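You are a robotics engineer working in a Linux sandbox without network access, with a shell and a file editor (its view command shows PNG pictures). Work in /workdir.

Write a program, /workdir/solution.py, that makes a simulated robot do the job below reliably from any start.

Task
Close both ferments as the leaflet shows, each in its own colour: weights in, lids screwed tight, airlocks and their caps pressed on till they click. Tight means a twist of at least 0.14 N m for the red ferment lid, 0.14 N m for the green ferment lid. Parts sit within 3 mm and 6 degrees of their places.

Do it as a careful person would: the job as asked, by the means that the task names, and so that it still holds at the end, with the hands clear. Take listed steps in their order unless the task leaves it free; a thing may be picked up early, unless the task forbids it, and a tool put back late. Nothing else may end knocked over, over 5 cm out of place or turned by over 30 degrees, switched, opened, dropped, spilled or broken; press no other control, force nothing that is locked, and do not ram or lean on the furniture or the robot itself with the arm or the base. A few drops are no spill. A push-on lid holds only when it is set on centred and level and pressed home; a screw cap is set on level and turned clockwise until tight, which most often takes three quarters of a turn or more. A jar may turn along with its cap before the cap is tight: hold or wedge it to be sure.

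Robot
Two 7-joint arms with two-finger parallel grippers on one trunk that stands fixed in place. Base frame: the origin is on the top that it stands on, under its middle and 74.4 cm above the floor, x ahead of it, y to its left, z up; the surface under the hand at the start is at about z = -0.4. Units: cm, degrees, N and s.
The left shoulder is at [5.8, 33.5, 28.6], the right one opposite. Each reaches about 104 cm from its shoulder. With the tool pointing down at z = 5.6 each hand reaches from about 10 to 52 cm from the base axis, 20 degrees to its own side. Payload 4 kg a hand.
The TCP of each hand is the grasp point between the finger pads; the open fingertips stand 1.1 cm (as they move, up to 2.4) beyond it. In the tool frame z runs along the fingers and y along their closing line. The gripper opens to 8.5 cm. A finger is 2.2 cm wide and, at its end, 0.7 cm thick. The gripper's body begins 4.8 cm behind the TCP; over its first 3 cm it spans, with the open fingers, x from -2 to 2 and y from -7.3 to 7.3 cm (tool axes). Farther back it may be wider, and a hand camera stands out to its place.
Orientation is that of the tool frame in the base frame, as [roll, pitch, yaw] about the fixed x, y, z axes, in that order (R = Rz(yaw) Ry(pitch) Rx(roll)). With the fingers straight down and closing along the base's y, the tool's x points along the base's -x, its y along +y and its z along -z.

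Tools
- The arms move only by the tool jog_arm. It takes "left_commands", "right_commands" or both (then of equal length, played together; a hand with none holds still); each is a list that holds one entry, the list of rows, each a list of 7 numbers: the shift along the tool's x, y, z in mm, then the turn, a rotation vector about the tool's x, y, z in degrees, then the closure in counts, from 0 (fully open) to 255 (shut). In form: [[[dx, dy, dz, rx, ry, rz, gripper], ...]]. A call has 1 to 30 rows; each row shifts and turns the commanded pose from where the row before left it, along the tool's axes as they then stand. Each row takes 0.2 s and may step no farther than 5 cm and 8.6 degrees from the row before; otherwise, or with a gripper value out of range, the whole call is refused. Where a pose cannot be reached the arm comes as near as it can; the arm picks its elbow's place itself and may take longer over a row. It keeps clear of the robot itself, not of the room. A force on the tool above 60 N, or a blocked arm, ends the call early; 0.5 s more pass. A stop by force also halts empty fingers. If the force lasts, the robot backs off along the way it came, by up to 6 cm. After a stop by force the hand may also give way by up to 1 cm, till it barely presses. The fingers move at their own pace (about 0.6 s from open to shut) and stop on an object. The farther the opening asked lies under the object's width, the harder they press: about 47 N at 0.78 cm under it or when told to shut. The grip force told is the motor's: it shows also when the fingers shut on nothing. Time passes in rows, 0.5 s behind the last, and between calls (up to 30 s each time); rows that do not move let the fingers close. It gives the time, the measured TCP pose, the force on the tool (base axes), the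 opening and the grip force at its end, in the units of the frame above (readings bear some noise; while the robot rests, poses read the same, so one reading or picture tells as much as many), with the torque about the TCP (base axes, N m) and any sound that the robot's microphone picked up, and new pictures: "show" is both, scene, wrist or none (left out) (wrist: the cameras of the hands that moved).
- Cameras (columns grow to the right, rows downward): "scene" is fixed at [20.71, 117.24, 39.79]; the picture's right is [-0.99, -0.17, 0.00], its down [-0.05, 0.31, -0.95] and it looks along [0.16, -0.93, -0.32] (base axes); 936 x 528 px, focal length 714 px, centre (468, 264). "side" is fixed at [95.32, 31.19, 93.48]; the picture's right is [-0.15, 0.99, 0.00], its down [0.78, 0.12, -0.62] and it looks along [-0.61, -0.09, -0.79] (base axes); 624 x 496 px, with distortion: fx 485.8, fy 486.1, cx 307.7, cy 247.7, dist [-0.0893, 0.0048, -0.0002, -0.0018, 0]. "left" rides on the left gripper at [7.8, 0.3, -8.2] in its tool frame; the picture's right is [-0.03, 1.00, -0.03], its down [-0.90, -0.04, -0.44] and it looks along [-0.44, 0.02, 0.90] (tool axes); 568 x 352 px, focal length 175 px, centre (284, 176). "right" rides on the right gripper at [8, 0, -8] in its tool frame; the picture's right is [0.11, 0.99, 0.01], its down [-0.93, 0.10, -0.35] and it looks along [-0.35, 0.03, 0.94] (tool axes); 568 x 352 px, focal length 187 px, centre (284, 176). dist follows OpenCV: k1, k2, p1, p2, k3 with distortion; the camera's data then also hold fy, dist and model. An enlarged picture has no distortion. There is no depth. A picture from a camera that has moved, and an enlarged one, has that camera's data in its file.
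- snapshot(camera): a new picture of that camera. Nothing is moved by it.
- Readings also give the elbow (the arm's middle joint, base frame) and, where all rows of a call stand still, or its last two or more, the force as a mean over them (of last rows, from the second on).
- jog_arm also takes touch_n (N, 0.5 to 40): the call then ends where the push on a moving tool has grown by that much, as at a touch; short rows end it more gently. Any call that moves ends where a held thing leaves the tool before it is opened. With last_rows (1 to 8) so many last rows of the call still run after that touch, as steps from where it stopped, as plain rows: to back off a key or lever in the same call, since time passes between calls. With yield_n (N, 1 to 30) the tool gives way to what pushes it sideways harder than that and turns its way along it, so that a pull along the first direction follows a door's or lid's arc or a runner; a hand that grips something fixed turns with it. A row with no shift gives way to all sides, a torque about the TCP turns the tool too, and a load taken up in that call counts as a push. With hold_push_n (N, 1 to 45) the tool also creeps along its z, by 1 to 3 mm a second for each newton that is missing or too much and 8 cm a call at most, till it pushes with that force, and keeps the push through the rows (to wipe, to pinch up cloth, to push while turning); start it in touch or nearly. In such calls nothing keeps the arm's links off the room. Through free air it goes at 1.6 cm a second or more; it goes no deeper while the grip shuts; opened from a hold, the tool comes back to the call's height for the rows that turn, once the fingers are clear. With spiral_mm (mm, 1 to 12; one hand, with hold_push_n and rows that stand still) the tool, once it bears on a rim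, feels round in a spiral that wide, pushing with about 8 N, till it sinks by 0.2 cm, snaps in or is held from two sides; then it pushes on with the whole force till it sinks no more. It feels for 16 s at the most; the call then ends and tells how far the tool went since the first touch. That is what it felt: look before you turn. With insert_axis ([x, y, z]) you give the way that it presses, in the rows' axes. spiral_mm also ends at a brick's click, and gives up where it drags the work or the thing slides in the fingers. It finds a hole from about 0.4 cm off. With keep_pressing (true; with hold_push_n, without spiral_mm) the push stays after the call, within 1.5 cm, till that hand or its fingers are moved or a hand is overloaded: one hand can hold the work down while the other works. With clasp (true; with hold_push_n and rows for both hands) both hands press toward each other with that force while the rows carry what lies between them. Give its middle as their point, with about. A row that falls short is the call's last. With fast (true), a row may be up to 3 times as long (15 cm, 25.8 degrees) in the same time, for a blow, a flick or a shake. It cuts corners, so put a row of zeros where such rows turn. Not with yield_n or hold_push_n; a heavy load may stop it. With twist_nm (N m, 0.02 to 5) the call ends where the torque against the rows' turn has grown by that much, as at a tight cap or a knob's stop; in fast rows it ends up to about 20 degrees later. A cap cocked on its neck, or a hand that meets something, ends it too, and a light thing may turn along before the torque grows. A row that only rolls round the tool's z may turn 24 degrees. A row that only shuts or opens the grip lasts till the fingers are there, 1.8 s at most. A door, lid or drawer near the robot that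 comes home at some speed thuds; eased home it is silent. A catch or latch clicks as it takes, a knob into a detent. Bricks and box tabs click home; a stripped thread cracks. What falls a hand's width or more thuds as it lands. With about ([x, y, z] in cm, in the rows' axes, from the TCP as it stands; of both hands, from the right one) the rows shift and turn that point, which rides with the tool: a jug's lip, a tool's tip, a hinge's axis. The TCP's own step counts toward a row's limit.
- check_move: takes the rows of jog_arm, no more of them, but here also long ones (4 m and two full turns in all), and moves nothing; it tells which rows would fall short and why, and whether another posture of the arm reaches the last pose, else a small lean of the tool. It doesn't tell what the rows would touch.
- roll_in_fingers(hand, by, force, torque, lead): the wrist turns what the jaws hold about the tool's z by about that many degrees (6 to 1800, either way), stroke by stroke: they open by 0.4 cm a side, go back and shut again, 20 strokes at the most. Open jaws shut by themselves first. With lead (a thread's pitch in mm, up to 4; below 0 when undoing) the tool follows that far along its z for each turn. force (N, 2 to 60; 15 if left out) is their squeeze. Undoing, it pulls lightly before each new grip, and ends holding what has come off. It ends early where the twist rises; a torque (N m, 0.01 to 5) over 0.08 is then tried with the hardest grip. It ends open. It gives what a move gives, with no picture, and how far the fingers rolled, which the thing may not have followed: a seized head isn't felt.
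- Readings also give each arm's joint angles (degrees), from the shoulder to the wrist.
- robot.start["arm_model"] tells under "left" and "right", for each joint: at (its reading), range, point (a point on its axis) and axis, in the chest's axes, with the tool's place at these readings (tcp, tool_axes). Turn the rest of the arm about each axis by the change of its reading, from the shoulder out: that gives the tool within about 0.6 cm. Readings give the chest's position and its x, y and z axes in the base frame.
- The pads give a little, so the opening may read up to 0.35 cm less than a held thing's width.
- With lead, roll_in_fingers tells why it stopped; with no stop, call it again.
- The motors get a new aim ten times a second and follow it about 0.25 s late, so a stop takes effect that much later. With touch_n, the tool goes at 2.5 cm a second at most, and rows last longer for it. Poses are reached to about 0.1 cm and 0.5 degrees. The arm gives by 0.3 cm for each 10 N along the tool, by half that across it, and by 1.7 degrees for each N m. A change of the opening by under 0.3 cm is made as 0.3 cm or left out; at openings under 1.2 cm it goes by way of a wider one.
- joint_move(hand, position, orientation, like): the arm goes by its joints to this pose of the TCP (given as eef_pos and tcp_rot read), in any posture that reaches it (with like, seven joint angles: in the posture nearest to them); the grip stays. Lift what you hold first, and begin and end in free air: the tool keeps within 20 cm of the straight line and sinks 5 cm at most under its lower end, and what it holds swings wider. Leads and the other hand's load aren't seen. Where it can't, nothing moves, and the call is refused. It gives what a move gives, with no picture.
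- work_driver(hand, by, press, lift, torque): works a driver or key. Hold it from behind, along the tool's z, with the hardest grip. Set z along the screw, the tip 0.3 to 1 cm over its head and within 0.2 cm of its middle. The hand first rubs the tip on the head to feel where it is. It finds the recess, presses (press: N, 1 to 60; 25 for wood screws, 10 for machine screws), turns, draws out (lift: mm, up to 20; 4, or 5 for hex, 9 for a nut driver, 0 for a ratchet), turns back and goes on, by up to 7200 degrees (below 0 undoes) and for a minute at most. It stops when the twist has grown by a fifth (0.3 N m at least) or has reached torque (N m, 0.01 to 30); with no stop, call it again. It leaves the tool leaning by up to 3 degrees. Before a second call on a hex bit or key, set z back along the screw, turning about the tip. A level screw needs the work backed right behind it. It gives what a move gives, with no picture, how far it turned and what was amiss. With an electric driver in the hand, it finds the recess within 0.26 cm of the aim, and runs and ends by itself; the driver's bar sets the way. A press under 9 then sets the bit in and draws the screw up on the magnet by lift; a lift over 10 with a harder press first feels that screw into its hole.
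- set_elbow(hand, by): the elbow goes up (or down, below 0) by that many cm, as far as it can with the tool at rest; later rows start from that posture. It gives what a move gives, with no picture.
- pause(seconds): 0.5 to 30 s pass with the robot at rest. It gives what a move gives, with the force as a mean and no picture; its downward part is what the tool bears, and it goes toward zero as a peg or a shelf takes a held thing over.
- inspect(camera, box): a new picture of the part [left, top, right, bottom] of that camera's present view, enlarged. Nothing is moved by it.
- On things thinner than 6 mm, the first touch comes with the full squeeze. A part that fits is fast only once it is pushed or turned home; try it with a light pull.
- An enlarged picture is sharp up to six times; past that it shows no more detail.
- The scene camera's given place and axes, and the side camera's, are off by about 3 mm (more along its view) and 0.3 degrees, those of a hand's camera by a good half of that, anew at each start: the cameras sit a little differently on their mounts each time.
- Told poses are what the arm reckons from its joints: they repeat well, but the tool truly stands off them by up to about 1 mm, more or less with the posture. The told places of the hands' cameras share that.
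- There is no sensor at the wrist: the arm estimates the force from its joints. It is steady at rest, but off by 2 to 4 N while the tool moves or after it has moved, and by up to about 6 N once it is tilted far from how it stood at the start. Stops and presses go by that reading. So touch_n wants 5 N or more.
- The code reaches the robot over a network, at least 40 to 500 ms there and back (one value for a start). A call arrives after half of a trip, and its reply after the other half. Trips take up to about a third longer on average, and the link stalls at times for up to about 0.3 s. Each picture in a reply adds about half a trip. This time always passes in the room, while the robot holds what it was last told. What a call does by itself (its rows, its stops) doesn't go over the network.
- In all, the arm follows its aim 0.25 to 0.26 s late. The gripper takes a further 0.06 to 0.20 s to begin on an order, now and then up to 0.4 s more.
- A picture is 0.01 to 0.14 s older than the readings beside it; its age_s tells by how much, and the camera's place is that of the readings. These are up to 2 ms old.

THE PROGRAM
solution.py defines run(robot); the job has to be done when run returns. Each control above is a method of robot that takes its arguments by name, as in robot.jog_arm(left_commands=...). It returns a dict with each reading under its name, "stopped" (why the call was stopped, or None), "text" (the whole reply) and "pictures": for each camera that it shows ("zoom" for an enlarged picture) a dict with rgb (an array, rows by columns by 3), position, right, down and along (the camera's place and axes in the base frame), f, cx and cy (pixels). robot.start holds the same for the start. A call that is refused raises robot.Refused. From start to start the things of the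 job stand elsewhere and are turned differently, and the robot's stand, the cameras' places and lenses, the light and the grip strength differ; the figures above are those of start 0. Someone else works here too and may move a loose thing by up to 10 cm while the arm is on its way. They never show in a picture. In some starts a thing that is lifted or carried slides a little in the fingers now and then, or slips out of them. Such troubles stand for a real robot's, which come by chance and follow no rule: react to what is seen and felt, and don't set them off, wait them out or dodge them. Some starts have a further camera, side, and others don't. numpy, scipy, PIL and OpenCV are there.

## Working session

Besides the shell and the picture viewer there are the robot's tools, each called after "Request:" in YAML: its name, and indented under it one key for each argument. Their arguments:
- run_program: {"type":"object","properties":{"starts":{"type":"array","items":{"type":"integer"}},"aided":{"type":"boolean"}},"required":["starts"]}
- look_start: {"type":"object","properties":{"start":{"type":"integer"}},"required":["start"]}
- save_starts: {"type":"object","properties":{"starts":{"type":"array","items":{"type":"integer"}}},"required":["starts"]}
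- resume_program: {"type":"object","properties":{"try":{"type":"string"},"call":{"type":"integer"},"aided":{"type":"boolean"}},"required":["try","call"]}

Start 0 reads:
clock: 0.0
left_eef_pos: [43.5, 61.17, 26.71]
left_tcp_rot: [-180.0, 0.0, -180.0]
left_contact_force: [0.0, 0.0, 0.0]
left_moment: [0.0, 0.0, 0.0]
left_gripper_width: 8.52
left_gripper_force: 0.1
left_joint angles: [-22.1, 24.2, 22.5, 84.4, -9.4, 73.2, -134.4]
left_elbow: [22.0, 40.08, 66.89]
right_eef_pos: [37.39, 4.16, 30.76]
right_tcp_rot: [180.0, 0.0, 180.0]
right_contact_force: [0.0, 0.0, 0.0]
right_moment: [0.0, 0.0, 0.0]
right_gripper_width: 8.52
right_gripper_force: 0.0
right_joint angles: [50.0, 24.8, 0.5, 74.5, -0.2, 80.7, 130.5]
right_elbow: [17.81, -19.81, 66.79]
chest position: [-0.0, -0.01, 28.59]
chest axes: [[1.0, 0.0001, 0.0], [-0.0001, 1.0, 0.0], [0.0, 0.0, 1.0]]
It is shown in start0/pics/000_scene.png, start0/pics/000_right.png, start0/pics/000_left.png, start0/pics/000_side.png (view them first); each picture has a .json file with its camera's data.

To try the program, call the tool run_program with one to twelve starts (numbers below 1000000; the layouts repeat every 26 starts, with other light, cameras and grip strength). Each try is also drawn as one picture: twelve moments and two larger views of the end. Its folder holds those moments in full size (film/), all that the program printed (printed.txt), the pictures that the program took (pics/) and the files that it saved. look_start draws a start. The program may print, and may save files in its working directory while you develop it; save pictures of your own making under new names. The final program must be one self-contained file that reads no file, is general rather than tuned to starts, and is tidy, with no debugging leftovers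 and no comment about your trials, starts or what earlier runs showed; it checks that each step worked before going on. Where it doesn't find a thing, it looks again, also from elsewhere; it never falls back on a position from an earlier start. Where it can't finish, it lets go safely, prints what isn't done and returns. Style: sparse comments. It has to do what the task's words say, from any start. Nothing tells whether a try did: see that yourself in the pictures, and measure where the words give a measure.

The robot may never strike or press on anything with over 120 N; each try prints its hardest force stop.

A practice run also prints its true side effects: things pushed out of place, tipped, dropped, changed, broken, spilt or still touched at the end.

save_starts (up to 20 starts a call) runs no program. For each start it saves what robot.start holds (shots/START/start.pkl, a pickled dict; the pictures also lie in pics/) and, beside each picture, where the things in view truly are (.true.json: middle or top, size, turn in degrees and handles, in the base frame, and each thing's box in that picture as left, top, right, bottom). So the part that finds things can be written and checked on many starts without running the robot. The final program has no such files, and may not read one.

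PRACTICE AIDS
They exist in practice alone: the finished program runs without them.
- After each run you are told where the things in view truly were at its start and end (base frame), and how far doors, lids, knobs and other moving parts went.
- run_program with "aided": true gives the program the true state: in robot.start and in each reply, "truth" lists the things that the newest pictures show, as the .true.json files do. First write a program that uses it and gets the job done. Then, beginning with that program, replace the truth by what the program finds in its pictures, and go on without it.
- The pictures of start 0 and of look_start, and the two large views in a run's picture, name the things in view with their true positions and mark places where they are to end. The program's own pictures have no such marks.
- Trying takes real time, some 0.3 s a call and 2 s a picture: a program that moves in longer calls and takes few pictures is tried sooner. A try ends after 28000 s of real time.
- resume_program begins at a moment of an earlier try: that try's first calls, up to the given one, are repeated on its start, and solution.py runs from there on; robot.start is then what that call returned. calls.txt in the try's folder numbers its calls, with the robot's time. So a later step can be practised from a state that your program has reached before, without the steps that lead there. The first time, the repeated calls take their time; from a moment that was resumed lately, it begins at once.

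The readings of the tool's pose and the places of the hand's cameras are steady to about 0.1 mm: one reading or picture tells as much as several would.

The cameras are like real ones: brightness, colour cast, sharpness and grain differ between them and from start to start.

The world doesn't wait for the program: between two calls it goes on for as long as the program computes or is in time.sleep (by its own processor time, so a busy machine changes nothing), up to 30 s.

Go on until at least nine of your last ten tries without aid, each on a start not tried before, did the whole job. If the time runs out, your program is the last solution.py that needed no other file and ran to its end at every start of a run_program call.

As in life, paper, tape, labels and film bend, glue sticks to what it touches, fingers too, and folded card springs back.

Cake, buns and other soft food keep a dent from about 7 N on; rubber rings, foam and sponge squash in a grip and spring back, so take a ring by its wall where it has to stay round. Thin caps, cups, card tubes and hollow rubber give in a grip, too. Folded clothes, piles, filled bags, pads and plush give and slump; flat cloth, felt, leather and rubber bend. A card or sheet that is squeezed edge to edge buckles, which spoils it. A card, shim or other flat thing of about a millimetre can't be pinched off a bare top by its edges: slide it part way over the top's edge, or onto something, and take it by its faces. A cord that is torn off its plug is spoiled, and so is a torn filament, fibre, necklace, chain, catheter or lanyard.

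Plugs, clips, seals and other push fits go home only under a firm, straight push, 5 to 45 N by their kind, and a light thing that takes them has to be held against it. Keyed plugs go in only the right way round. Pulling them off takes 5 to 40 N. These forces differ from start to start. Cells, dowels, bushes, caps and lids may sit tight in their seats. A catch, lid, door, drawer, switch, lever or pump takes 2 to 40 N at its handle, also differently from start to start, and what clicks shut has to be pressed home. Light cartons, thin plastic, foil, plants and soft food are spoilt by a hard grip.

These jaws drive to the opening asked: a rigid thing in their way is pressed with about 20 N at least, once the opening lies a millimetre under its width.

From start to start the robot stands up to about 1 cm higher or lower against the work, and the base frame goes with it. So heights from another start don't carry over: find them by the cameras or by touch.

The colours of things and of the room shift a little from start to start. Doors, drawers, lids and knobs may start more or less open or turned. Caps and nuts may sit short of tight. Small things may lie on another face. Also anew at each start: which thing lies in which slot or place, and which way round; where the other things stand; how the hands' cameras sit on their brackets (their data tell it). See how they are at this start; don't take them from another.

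```bash
cd /workdir; ls -laR . | head -50; cat start0/pics/*.json; nproc; python3 -V
```

```text
.:
total 16
drwxr-xr-x  4 agent agent 4096 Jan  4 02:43 .
drwxr-xr-x 22 root  root  4096 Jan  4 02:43 ..
drwxr-xr-x  2 agent agent 4096 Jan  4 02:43 pics
drwxr-xr-x  3 agent agent 4096 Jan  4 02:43 start0

./pics:
total 8
drwxr-xr-x 2 agent agent 4096 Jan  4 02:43 .
drwxr-xr-x 4 agent agent 4096 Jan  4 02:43 ..

./start0:
total 12
drwxr-xr-x 3 agent agent 4096 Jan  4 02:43 .
drwxr-xr-x 4 agent agent 4096 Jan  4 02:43 ..
drwxr-xr-x 2 agent agent 4096 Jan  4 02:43 pics

./start0/pics:
total 1952
drwxr-xr-x 2 agent agent   4096 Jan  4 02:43 .
drwxr-xr-x 3 agent agent   4096 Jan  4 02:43 ..
-rw-r--r-- 1 agent agent    192 Jan  1  1970 000_left.json
-rw-r--r-- 1 agent agent 338258 Jan  1  1970 000_left.png
-rw-r--r-- 1 agent agent    194 Jan  1  1970 000_right.json
-rw-r--r-- 1 agent agent 307849 Jan  1  1970 000_right.png
-rw-r--r-- 1 agent agent    197 Jan  1  1970 000_scene.json
-rw-r--r-- 1 agent agent 802059 Jan  1  1970 000_scene.png
-rw-r--r-- 1 agent agent    274 Jan  1  1970 000_side.json
-rw-r--r-- 1 agent agent 519050 Jan  1  1970 000_side.png
{"position": [35.66, 61.5, 34.89], "right": [0.0322, 0.999, 0.0322], "down": [0.8966, -0.0431, 0.4407], "along": [0.4417, 0.0146, -0.897], "f": 175.0, "cx": 284.0, "cy": 176.0, "age_s": 0.022}{"position": [29.42, 4.07, 38.74], "right": [-0.104, 0.9945, -0.0071], "down": [0.9315, 0.0998, 0.3497], "along": [0.3485, 0.0298, -0.9368], "f": 187.1, "cx": 284.0, "cy": 176.0, "age_s": 0.024}{"position": [20.71, 117.24, 39.79], "right": [-0.9859, -0.1674, 0.0], "down": [-0.0531, 0.3128, -0.9483], "along": [0.1588, -0.9349, -0.3173], "f": 714.2, "cx": 468.0, "cy": 264.0, "age_s": 0.019}{"position": [95.32, 31.19, 93.48], "right": [-0.1495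, 0.9888, 0.0], "down": [0.7794, 0.1178, -0.6154], "along": [-0.6085, -0.092, -0.7882], "f": 485.8, "cx": 307.7, "cy": 247.7, "fy": 486.1, "dist": [-0.0893, 0.0048, -0.0002, -0.0018, 0], "model": "radial", "age_s": 0.039}2
Python 3.13.15
```

View /workdir/start0/pics/000_scene.png

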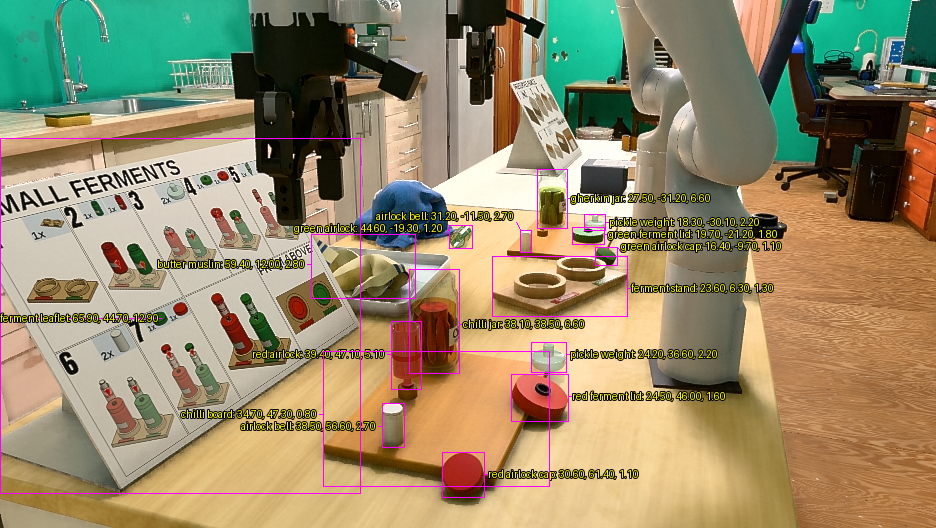

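View /workdir/start0/pics/000_right.png

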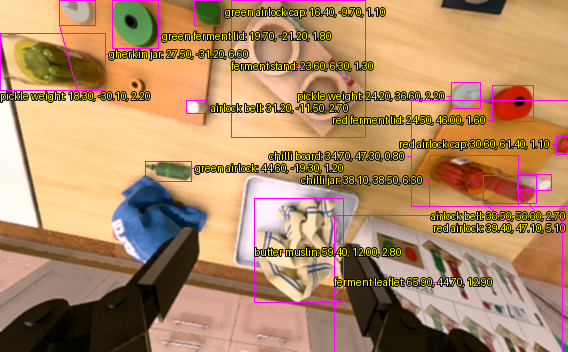

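View /workdir/start0/pics/000_left.png

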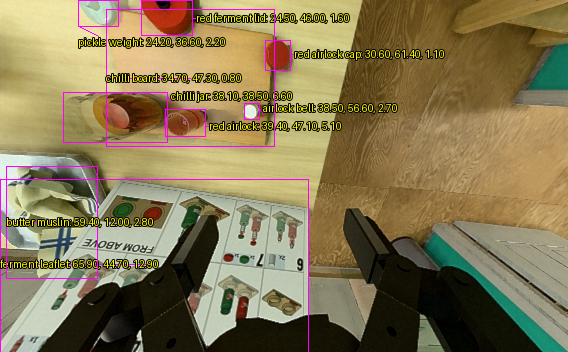

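View /workdir/start0/pics/000_side.png

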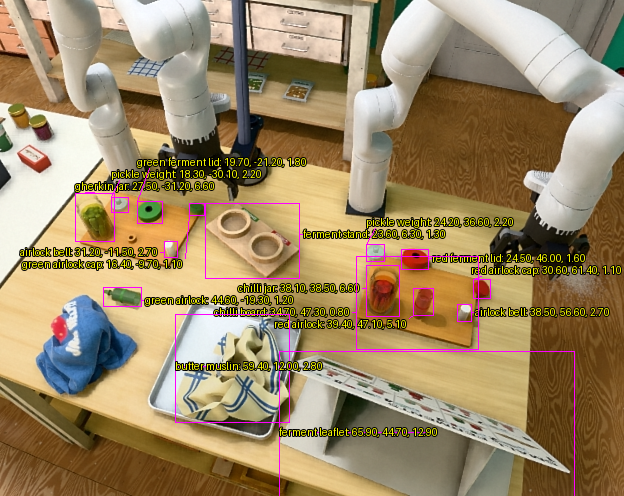

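Request:
save_starts:
  starts: [0,1,2,3,4,5,6,7,8,9,10,11,12,13,14,15,16,17,18,19]

```text
shots/0: start.pkl, pics/000_scene.true.json, pics/000_right.true.json, pics/000_left.true.json, pics/000_side.true.json
shots/1: start.pkl, pics/000_scene.true.json, pics/000_right.true.json, pics/000_left.true.json, pics/000_side.true.json
shots/2: start.pkl, pics/000_scene.true.json, pics/000_right.true.json, pics/000_left.true.json, pics/000_side.true.json
shots/3: start.pkl, pics/000_scene.true.json, pics/000_right.true.json, pics/000_left.true.json, pics/000_side.true.json
shots/4: start.pkl, pics/000_scene.true.json, pics/000_right.true.json, pics/000_left.true.json, pics/000_side.true.json
shots/5: start.pkl, pics/000_scene.true.json, pics/000_right.true.json, pics/000_left.true.json, pics/000_side.true.json
shots/6: start.pkl, pics/000_scene.true.json, pics/000_right.true.json, pics/000_left.true.json, pics/000_side.true.json
shots/7: start.pkl, pics/000_scene.true.json, pics/000_right.true.json, pics/000_left.true.json, pics/000_side.true.json
shots/8: start.pkl, pics/000_scene.true.json, pics/000_right.true.json, pics/000_left.true.json, pics/000_side.true.json
shots/9: start.pkl, pics/000_scene.true.json, pics/000_right.true.json, pics/000_left.true.json, pics/000_side.true.json
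shots/10: start.pkl, pics/000_scene.true.json, pics/000_right.true.json, pics/000_left.true.json, pics/000_side.true.json
shots/11: start.pkl, pics/000_scene.true.json, pics/000_right.true.json, pics/000_left.true.json, pics/000_side.true.json
shots/12: start.pkl, pics/000_scene.true.json, pics/000_right.true.json, pics/000_left.true.json, pics/000_side.true.json
shots/13: start.pkl, pics/000_scene.true.json, pics/000_right.true.json, pics/000_left.true.json, pics/000_side.true.json
shots/14: start.pkl, pics/000_scene.true.json, pics/000_right.true.json, pics/000_left.true.json, pics/000_side.true.json
shots/15: start.pkl, pics/000_scene.true.json, pics/000_right.true.json, pics/000_left.true.json, pics/000_side.true.json
shots/16: start.pkl, pics/000_scene.true.json, pics/000_right.true.json, pics/000_left.true.json, pics/000_side.true.json
shots/17: start.pkl, pics/000_scene.true.json, pics/000_right.true.json, pics/000_left.true.json, pics/000_side.true.json
shots/18: start.pkl, pics/000_scene.true.json, pics/000_right.true.json, pics/000_left.true.json, pics/000_side.true.json
shots/19: start.pkl, pics/000_scene.true.json, pics/000_right.true.json, pics/000_left.true.json, pics/000_side.true.json
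```

```bash
cd /workdir; cat > solution.py <<'E'
import numpy as np, pickle
from PIL import Image
def run(robot):
    s=robot.start
    print({k:(v if k not in('pictures',) else list(v)) for k,v in s.items()})
    for i,b in enumerate([[0,130,370,500],[0,170,170,330],[130,160,300,310],[40,310,200,470],[160,270,320,420],[220,220,370,380],[480,230,640,330],[360,260,500,460],[480,320,600,440],[490,160,630,280],[430,210,490,260]]):
        r=robot.inspect(camera='scene',box=b)
        print(r['text'])
        print({k:v for k,v in r['pictures']['zoom'].items() if k!='rgb'}, r['pictures']['zoom']['rgb'].shape)
E
```

```text
(no output)
```

Request:
run_program:
  starts: [0]
  aided: true

```text
start 0: the program ran to its end; ended at 3 s after 11 calls; force stops 0; side effects: none; picture: runs/002_start0/film.png
truly, at the start (base frame, cm): ferment stand middle [23.6, 6.3, 1.3], turned -124.0 degrees; chilli jar middle [38.1, 38.5, 6.6], turned -90.0 degrees; pickle weight middle [24.2, 36.6, 2.2], turned 21.0 degrees; airlock bell middle [38.5, 56.6, 2.7], turned 11.0 degrees; gherkin jar middle [27.5, -31.2, 6.6], turned -105.0 degrees; pickle weight middle [18.3, -30.1, 2.2], turned -99.0 degrees; airlock bell middle [31.2, -11.5, 2.7], turned 69.0 degrees; red ferment lid middle [24.5, 46.0, 1.6], turned -45.0 degrees; red airlock middle [39.4, 47.1, 5.1], turned -99.0 degrees; red airlock cap middle [30.6, 61.4, 1.1], turned 35.0 degrees; green ferment lid middle [19.7, -21.2, 1.8], turned -99.0 degrees; green airlock middle [44.6, -19.3, 1.2], turned -6.0 degrees; green airlock cap middle [16.4, -9.7, 1.1], turned -6.0 degrees; chilli board middle [34.7, 47.3, 0.8], turned -99.0 degrees; ferment leaflet middle [65.9, 44.7, 12.9], turned -104.0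 degrees; butter muslin middle [59.4, 12.0, 2.8], its own corners [[46.6, 15.9, 3.5], [54.4, 4.8, 0.1], [59.1, 0.4, 1.7], [59.3, 12.6, 6.2]], 28% lying open
truly, at the end (base frame, cm): ferment stand middle [23.6, 6.3, 1.3], turned -124.0 degrees; chilli jar middle [38.1, 38.5, 6.6], turned -90.0 degrees; pickle weight middle [24.2, 36.6, 2.2], turned 21.0 degrees; airlock bell middle [38.5, 56.6, 2.7], turned 11.0 degrees; gherkin jar middle [27.5, -31.2, 6.6], turned -105.0 degrees; pickle weight middle [18.3, -30.1, 2.2], turned -99.0 degrees; airlock bell middle [31.2, -11.5, 2.7], turned 69.0 degrees; red ferment lid middle [24.5, 46.0, 1.6], turned -45.0 degrees; red airlock middle [39.4, 47.1, 5.1], turned -99.0 degrees; red airlock cap middle [30.6, 61.4, 1.1], turned 35.0 degrees; green ferment lid middle [19.7, -21.2, 1.8], turned -99.0 degrees; green airlock middle [44.6, -19.3, 1.2], turned -6.0 degrees; green airlock cap middle [16.4, -9.7, 1.1], turned -6.0 degrees; chilli board middle [34.7, 47.3, 0.8], turned -99.0 degrees; ferment leaflet middle [65.9, 44.7, 12.9], turned -104.0 degrees; butter muslin middle [59.4, 12.0, 2.8], its own corners [[46.6, 15.9, 3.5], [54.4, 4.8, 0.1], [59.1, 0.4, 1.7], [59.3, 12.6, 6.2]], 28% lying open
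,  0.3128, -0.9483]), 'along': array([ 0.1588, -0.9349, -0.3173]), 'f': 2513.9, 'cx': 1358.6, 'cy': 366.1, 'age_s': 0.037} (528, 936, 3)
3.30 times; it has an f, cx and cy of its own
{'position': array([ 20.71, 117.24,  39.79]), 'right': array([-0.9859, -0.1674,  0.    ]), 'down': array([-0.0531,  0.3128, -0.9483]), 'along': array([ 0.1588, -0.9349, -0.3173]), 'f': 2356.7, 'cx': 1544.4, 'cy': -151.8, 'age_s': 0.045} (528, 936, 3)
3.52 times; it has an f, cx and cy of its own
{'position': array([ 20.71, 117.24,  39.79]), 'right': array([-0.9859, -0.1674,  0.    ]), 'down': array([-0.0531,  0.3128, -0.9483]), 'along': array([ 0.1588, -0.9349, -0.3173]), 'f': 2513.9, 'cx': 1270.6, 'cy': -21.1, 'age_s': 0.042} (528, 936, 3)
3.30 times; it has an f, cx and cy of its own
{'position': array([ 20.71, 117.24,  39.79]), 'right': array([-0.9859, -0.1674,  0.    ]), 'down': array([-0.0531,  0.3128, -0.9483]), 'along': array([ 0.1588, -0.9349, -0.3173]), 'f': 2356.7, 'cx': 1038.9, 'cy': 145.2, 'age_s': 0.016} (528, 936, 3)
5.28 times; it has an f, cx and cy of its own
{'position': array([ 20.71, 117.24,  39.79]), 'right': array([-0.9859, -0.1674,  0.    ]), 'down': array([-0.0531,  0.3128, -0.9483]), 'along': array([ 0.1588, -0.9349, -0.3173]), 'f': 3770.8, 'cx': -17.8, 'cy': 179.5, 'age_s': 0.043} (528, 936, 3)
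2.64 times; it has an f, cx and cy of its own
{'position': array([ 20.71, 117.24,  39.79]), 'right': array([-0.9859, -0.1674,  0.    ]), 'down': array([-0.0531,  0.3128, -0.9483]), 'along': array([ 0.1588, -0.9349, -0.3173]), 'f': 1885.4, 'cx': 568.3, 'cy': 10.6, 'age_s': 0.03} (528, 936, 3)
4.40 times; it has an f, cx and cy of its own
{'position': array([ 20.71, 117.24,  39.79]), 'right': array([-0.9859, -0.1674,  0.    ]), 'down': array([-0.0531,  0.3128, -0.9483]), 'along': array([ 0.1588, -0.9349, -0.3173]), 'f': 3142.3, 'cx': 151.2, 'cy': -246.4, 'age_s': 0.024} (528, 936, 3)
4.40 times; it has an f, cx and cy of its own
{'position': array([ 20.71, 117.24,  39.79]), 'right': array([-0.9859, -0.1674,  0.    ]), 'down': array([-0.0531,  0.3128, -0.9483]), 'along': array([ 0.1588, -0.9349, -0.3173]), 'f': 3142.3, 'cx': 63.2, 'cy': 457.6, 'age_s': 0.041} (528, 936, 3)
10.56 times; it has an f, cx and cy of its own
{'position': array([ 20.71, 117.24,  39.79]), 'right': array([-0.9859, -0.1674,  0.    ]), 'down': array([-0.0531,  0.3128, -0.9483]), 'along': array([ 0.1588, -0.9349, -0.3173]), 'f': 7541.6, 'cx': 552.5, 'cy': 570.2, 'age_s': 0.035} (528, 936, 3)
```

```bash
cd /workdir; ls runs/* runs/*/pics shots/0/pics; head -c 7000 runs/002_start0/printed.txt; echo; cat shots/0/pics/000_scene.true.json; cat runs/002_start0/calls.txt
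```

```text
runs/002_start0:
calls.txt
film
film.png
pics
printed.txt
solution.py

runs/002_start0/pics:
000_left.json
000_left.png
000_right.json
000_right.png
000_scene.json
000_scene.png
000_side.json
000_side.png
001_zoom.json
001_zoom.png
002_zoom.json
002_zoom.png
003_zoom.json
003_zoom.png
004_zoom.json
004_zoom.png
005_zoom.json
005_zoom.png
006_zoom.json
006_zoom.png
007_zoom.json
007_zoom.png
008_zoom.json
008_zoom.png
009_zoom.json
009_zoom.png
010_zoom.json
010_zoom.png
011_zoom.json
011_zoom.png

shots/0/pics:
000_left.json
000_left.png
000_left.true.json
000_right.json
000_right.png
000_right.true.json
000_scene.json
000_scene.png
000_scene.true.json
000_side.json
000_side.png
000_side.true.json
{'stopped': None, 'text': 'clock: 0.0\nleft_eef_pos: [43.5, 61.17, 26.71]\nleft_tcp_rot: [-180.0, 0.0, -180.0]\nleft_contact_force: [0.0, 0.0, 0.0]\nleft_moment: [0.0, 0.0, 0.0]\nleft_gripper_width: 8.52\nleft_gripper_force: 0.1\nleft_joint angles: [-22.1, 24.2, 22.5, 84.4, -9.4, 73.2, -134.4]\nleft_elbow: [22.0, 40.08, 66.89]\nright_eef_pos: [37.39, 4.16, 30.76]\nright_tcp_rot: [180.0, 0.0, 180.0]\nright_contact_force: [0.0, 0.0, 0.0]\nright_moment: [0.0, 0.0, 0.0]\nright_gripper_width: 8.52\nright_gripper_force: 0.0\nright_joint angles: [50.0, 24.8, 0.5, 74.5, -0.2, 80.7, 130.5]\nright_elbow: [17.81, -19.81, 66.79]\nchest position: [-0.0, -0.01, 28.59]\nchest axes: [[1.0, 0.0001, 0.0], [-0.0001, 1.0, 0.0], [0.0, 0.0, 1.0]]', 'clock': 0.0, 'left_eef_pos': [43.5, 61.17, 26.71], 'left_tcp_rot': [-180.0, 0.0, -180.0], 'left_contact_force': [0.0, 0.0, 0.0], 'left_moment': [0.0, 0.0, 0.0], 'left_gripper_width': 8.52, 'left_gripper_force': 0.1, 'left_joint angles': [-22.1, 24.2, 22.5, 84.4, -9.4, 73.2, -134.4], 'left_elbow': [22.0, 40.08, 66.89], 'right_eef_pos': [37.39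, 4.16, 30.76], 'right_tcp_rot': [180.0, 0.0, 180.0], 'right_contact_force': [0.0, 0.0, 0.0], 'right_moment': [0.0, 0.0, 0.0], 'right_gripper_width': 8.52, 'right_gripper_force': 0.0, 'right_joint angles': [50.0, 24.8, 0.5, 74.5, -0.2, 80.7, 130.5], 'right_elbow': [17.81, -19.81, 66.79], 'chest position': [-0.0, -0.01, 28.59], 'chest axes': [[1.0, 0.0001, 0.0], [-0.0001, 1.0, 0.0], [0.0, 0.0, 1.0]], 'truth': [{'name': 'ferment stand', 'centre': [23.6, 6.3, 1.3], 'size': [22.4, 11.0, 3.3], 'yaw': -124.0, 'tilt': 0, 'foot_top_z': [-0.4, 2.9]}, {'name': 'chilli jar', 'centre': [38.1, 38.5, 6.6], 'size': [6.0, 6.0, 11.5], 'yaw': -90.0, 'tilt': 0, 'foot_top_z': [0.8, 12.3]}, {'name': 'pickle weight', 'centre': [24.2, 36.6, 2.2], 'size': [4.3, 4.3, 2.8], 'yaw': 21.0, 'tilt': 0, 'foot_top_z': [0.8, 3.6]}, {'name': 'airlock bell', 'centre': [38.5, 56.6, 2.7], 'size': [2.1, 2.1, 3.8], 'yaw': 11.0, 'tilt': 0, 'foot_top_z': [0.8, 4.6]}, {'name': 'gherkin jar', 'centre': [27.5, -31.2, 6.6], 'size': [6.0, 6.0, 11.5], 'yaw': -105.0, 'tilt': 0, 'foot_top_z': [0.8, 12.3]}, {'name': 'pickle weight', 'centre': [18.3, -30.1, 2.2], 'size': [4.3, 4.3, 2.8], 'yaw': -99.0, 'tilt': 0, 'foot_top_z': [0.8, 3.6]}, {'name': 'airlock bell', 'centre': [31.2, -11.5, 2.7], 'size': [2.1, 2.1, 3.8], 'yaw': 69.0, 'tilt': 0, 'foot_top_z': [0.8, 4.6]}, {'name': 'red ferment lid', 'centre': [24.5, 46.0, 1.6], 'size': [6.1, 6.1, 2.0], 'yaw': -45.0, 'tilt': 19, 'foot_top_z': [-0.8, 3.9]}, {'name': 'red airlock', 'centre': [39.4, 47.1, 5.1], 'size': [3.2, 3.2, 8.5], 'yaw': -99.0, 'tilt': 0, 'foot_top_z': [0.8, 9.3]}, {'name': 'red airlock cap', 'centre': [30.6, 61.4, 1.1], 'size': [3.8, 3.8, 1.3], 'yaw': 35.0, 'tilt': 29, 'foot_top_z': [-0.8, 3.0]}, {'name': 'green ferment lid', 'centre': [19.7, -21.2, 1.8], 'size':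 [6.1, 6.1, 2.0], 'yaw': -99.0, 'tilt': 0, 'foot_top_z': [0.8, 2.8]}, {'name': 'green airlock', 'centre': [44.6, -19.3, 1.2], 'size': [3.2, 3.2, 8.5], 'yaw': -6.0, 'tilt': 90, 'foot_top_z': [-0.5, 3.0]}, {'name': 'green airlock cap', 'centre': [16.4, -9.7, 1.1], 'size': [3.8, 3.8, 1.3], 'yaw': -6.0, 'tilt': 27, 'foot_top_z': [-0.6, 2.7]}, {'name': 'chilli board', 'centre': [34.7, 47.3, 0.8], 'size': [25.0, 18.0, 2.4], 'yaw': -99.0, 'tilt': 0, 'foot_top_z': [-0.4, 2.0]}, {'name': 'ferment leaflet', 'centre': [65.9, 44.7, 12.9], 'size': [42.0, 19.3, 26.5], 'yaw': -104.0, 'tilt': 0, 'foot_top_z': [-0.4, 26.2]}, {'name': 'butter muslin', 'centre': [59.4, 12.0, 2.8], 'corners': [[58.3, 0.5, 0.1], [69.5, 4.2, 4.5], [62.8, 22.5, 3.7], [46.6, 15.9, 3.5]], 'top_z': 10.5, 'own_corners': [[46.6, 15.9, 3.5], [54.4, 4.8, 0.1], [59.1, 0.4, 1.7], [59.3, 12.6, 6.2]], 'lies_open': 0.28}], 'pictures': ['scene', 'right', 'left', 'side'], 'arm_model': {'left': {'at': [-22.14, 24.23, 22.46, 84.42, -9.39, 73.19, -134.44], 'range': [[-175.0, 175.0], [-126.0, 126.0], [-175.0, 175.0], [2.0, 145.0], [-175.0, 175.0], [-117.0, 117.0], [-175.0, 175.0]], 'point': [[6.0, 33.0, -12.83], [5.8, 33.5, 0.0], [13.55, 37.34, 19.19], [21.98, 40.13, 38.27], [36.38, 53.92, 32.16], [43.5, 61.14, 29.1], [43.51, 61.14, 12.35]], 'axis': [[0.0, 0.0, -1.0], [-0.3769, 0.9262, 0.0], [0.3801, 0.1547, 0.9119], [-0.671, 0.7247, 0.1568], [0.6706, 0.6834, -0.2888], [-0.7136, 0.7005, 0.0006], [-0.0001, 0.0008, -1.0]], 'slides': [False, False, False, False, False, False, False], 'tcp': [43.51, 61.15, -1.85], 'tool_axes': [[-1.0, 0.0005, 0.0001], [0.0005, 1.0, 0.0008], [-0.0001, 0.0008, -1.0]]}, 'right': {'at': [49.96, 24.76, 0.53, 74.54, -0.24, 80.71, 130.54], 'range': [[-175.0, 175.0], [-126.0, 126.0], [-175.0, 175.0], [2.0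, 145.0], [-175.0, 175.0], [-117.0, 117.0], [-175.0, 175.0]], 'point': [[6.0, -33.0, -12.83], [6.41, -33.35, 0.0], [12.57, -27.01, 19.11], [17.75, -19.85, 38.21], [30.64, -3.81, 34.84], [37.42, 4.15, 33.13], [37.41, 4.16, 16.39]], 'axis': [[0.0, 0.0, 1.0], [-0.7656, 0.6433, 0.0], [-0.2694, -0.3206, -0.9081], [-0.7602, 0.6497, -0.0039], [-0.6416, -0.7498, 0.1615], [-0.7598, 0.6502, 0.0002], [0.0001, -0.0001, 1.0]], 'slides': [False, False, False, False, False, False, False], 'tcp': [37.4, 4.16, 2.18], 'tool_axes': [[-1.0, 0.0003, 0.0001], [0.0003, 1.0, 0.0001], [-0.0001, 0.0001, -1.0]]}}}
1.43 times; it has an f, cx and cy of its own
{'position': array([ 20.71, 117.24,  39.79]), 'right': array([-0.9859, -0.1674,  0.    ]), 'down': array([-0.0531,  0.3128, -0.9483]), 'along': array([ 0.1588, -0.9349, -0.3173]), 'f': 1019.1, 'cx': 667.8, 'cy': 191.2, 'age_s': 0.04} (528, 936, 3)
3.30 times; it has an f, cx and cy of its own
{'position': array([ 20.71, 117.24,  39.79]), 'right': array([-0.9859, -0.1674,  0.    ]), 'down': array([-0.0531,  0.3128, -0.9483]), 'along': array([ 0.1588, -0.9349, -0.3173]), 'f': 2356.7, 'cx': 1544.4, 'cy': 310.2, 'age_s': 0.034} (528, 936, 3)
3.52 times; it has an f, cx and cy of its own
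{'position': array([ 20.71, 117.24,  39.79]), 'right': array([-0.9859, -0.1674,  0.    ]), 'down': array([-0.0531,  0.3128, -0.9483]), 'along': array([ 0.1588, -0.9349, -0.3173]), 'f': 2513.9, 'cx': 1358.6, 'cy': 366.1, 'age_s': 0.037} (528, 936, 3)
3.30 times; it has an f, cx and cy of its own
{'position': array([ 20.71, 117.24,  39.79]), 'right': array([-0.9859, -0.1674,  0.    ]), 'down': array([-0.0531,  0.3128, -0.9483]), 'along': array([ 0.1588, -0.9349, -0.3173]), 'f': 2356.7, 'cx': 1544.4, 'cy': -151.8, 'age_s': 0.045} (528, 936, 3)
3.52 times; it has an f, cx and cy of its own
{'position': array([ 20.71, 117.24,  39.79]), 'right': array([-0.9859, -0.1674,  0.    ]), 'down': array([-0.0531,  0.3128, -0.9483]), 'along': array([ 0.1588, -0.9349, -0.3173]), 'f': 2513.9, 'cx': 1270.6, 'cy': -21.1, 'age_s': 0.042} (528, 936, 3)
3.30 times; it has an f, cx and cy of its own
{'position': array([ 20.71, 117.24,  39.79]), 'right': array([-0.9859, -0.1674,  0.    ]), 'down': array([-0.0531,  0.3128, -0.9483]), 'along': array([ 0.1588, -0.9349, -0.3173]), 'f': 2356.7, 
{"time_s": 0.0, "things": [{"name": "ferment stand", "centre": [23.6, 6.3, 1.3], "size": [22.4, 11.0, 3.3], "yaw": -124.0, "tilt": 0, "foot_top_z": [-0.4, 2.9], "box": [492, 256, 627, 316]}, {"name": "chilli jar", "centre": [38.1, 38.5, 6.6], "size": [6.0, 6.0, 11.5], "yaw": -90.0, "tilt": 0, "foot_top_z": [0.8, 12.3], "box": [409, 269, 459, 373]}, {"name": "pickle weight", "centre": [24.2, 36.6, 2.2], "size": [4.3, 4.3, 2.8], "yaw": 21.0, "tilt": 0, "foot_top_z": [0.8, 3.6], "box": [531, 342, 566, 372]}, {"name": "airlock bell", "centre": [38.5, 56.6, 2.7], "size": [2.1, 2.1, 3.8], "yaw": 11.0, "tilt": 0, "foot_top_z": [0.8, 4.6], "box": [382, 403, 404, 447]}, {"name": "gherkin jar", "centre": [27.5, -31.2,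 6.6], "size": [6.0, 6.0, 11.5], "yaw": -105.0, "tilt": 0, "foot_top_z": [0.8, 12.3], "box": [537, 169, 567, 228]}, {"name": "pickle weight", "centre": [18.3, -30.1, 2.2], "size": [4.3, 4.3, 2.8], "yaw": -99.0, "tilt": 0, "foot_top_z": [0.8, 3.6], "box": [584, 214, 605, 230]}, {"name": "airlock bell", "centre": [31.2, -11.5, 2.7], "size": [2.1, 2.1, 3.8], "yaw": 69.0, "tilt": 0, "foot_top_z": [0.8, 4.6], "box": [520, 230, 531, 252]}, {"name": "red ferment lid", "centre": [24.5, 46.0, 1.6], "size": [6.1, 6.1, 2.0], "yaw": -45.0, "tilt": 19, "foot_top_z": [-0.8, 3.9], "box": [511, 374, 568, 421]}, {"name": "red airlock", "centre": [39.4, 47.1, 5.1], "size": [3.2, 3.2, 8.5], "yaw": -99.0, "tilt": 0, "foot_top_z": [0.8, 9.3], "box": [391, 321, 421, 389]}, {"name": "red airlock cap", "centre": [30.6, 61.4, 1.1], "size": [3.8, 3.8, 1.3], "yaw": 35.0, "tilt": 29, "foot_top_z": [-0.8, 3.0], "box": [442, 452, 484, 497]}, {"name": "green ferment lid", "centre": [19.7, -21.2, 1.8], "size": [6.1, 6.1, 2.0], "yaw": -99.0, "tilt": 0, "foot_top_z": [0.8, 2.8], "box": [572, 227, 604, 244]}, {"name": "green airlock", "centre": [44.6, -19.3, 1.2], "size": [3.2, 3.2, 8.5], "yaw": -6.0, "tilt": 90, "foot_top_z": [-0.5, 3.0], "box": [449, 225, 472, 248]}, {"name": "green airlock cap", "centre": [16.4, -9.7, 1.1], "size": [3.8, 3.8, 1.3], "yaw": -6.0, "tilt": 27, "foot_top_z": [-0.6, 2.7], "box": [595, 247, 617, 265]}, {"name": "chilli board", "centre": [34.7, 47.3, 0.8], "size": [25.0, 18.0, 2.4], "yaw": -99.0, "tilt": 0, "foot_top_z": [-0.4, 2.0], "box": [323, 351, 549, 486]}, {"name": "ferment leaflet", "centre": [65.9, 44.7, 12.9], "size": [42.0, 19.3, 26.5], "yaw": -104.0, "tilt": 0, "foot_top_z": [-0.4, 26.2], "box": [0, 138, 360, 493]}, {"name": "butter muslin", "centre": [59.4, 12.0,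 2.8], "corners": [[58.3, 0.5, 0.1], [69.5, 4.2, 4.5], [62.8, 22.5, 3.7], [46.6, 15.9, 3.5]], "top_z": 10.5, "own_corners": [[46.6, 15.9, 3.5], [54.4, 4.8, 0.1], [59.1, 0.4, 1.7], [59.3, 12.6, 6.2]], "lies_open": 0.28, "box": [311, 234, 415, 298]}]}1 0.1 s inspect
2 0.4 s inspect
3 0.7 s inspect
4 0.9 s inspect
5 1.1 s inspect
6 1.4 s inspect
7 1.6 s inspect
8 1.8 s inspect
9 2.1 s inspect
10 2.4 s inspect
11 2.6 s inspect
```

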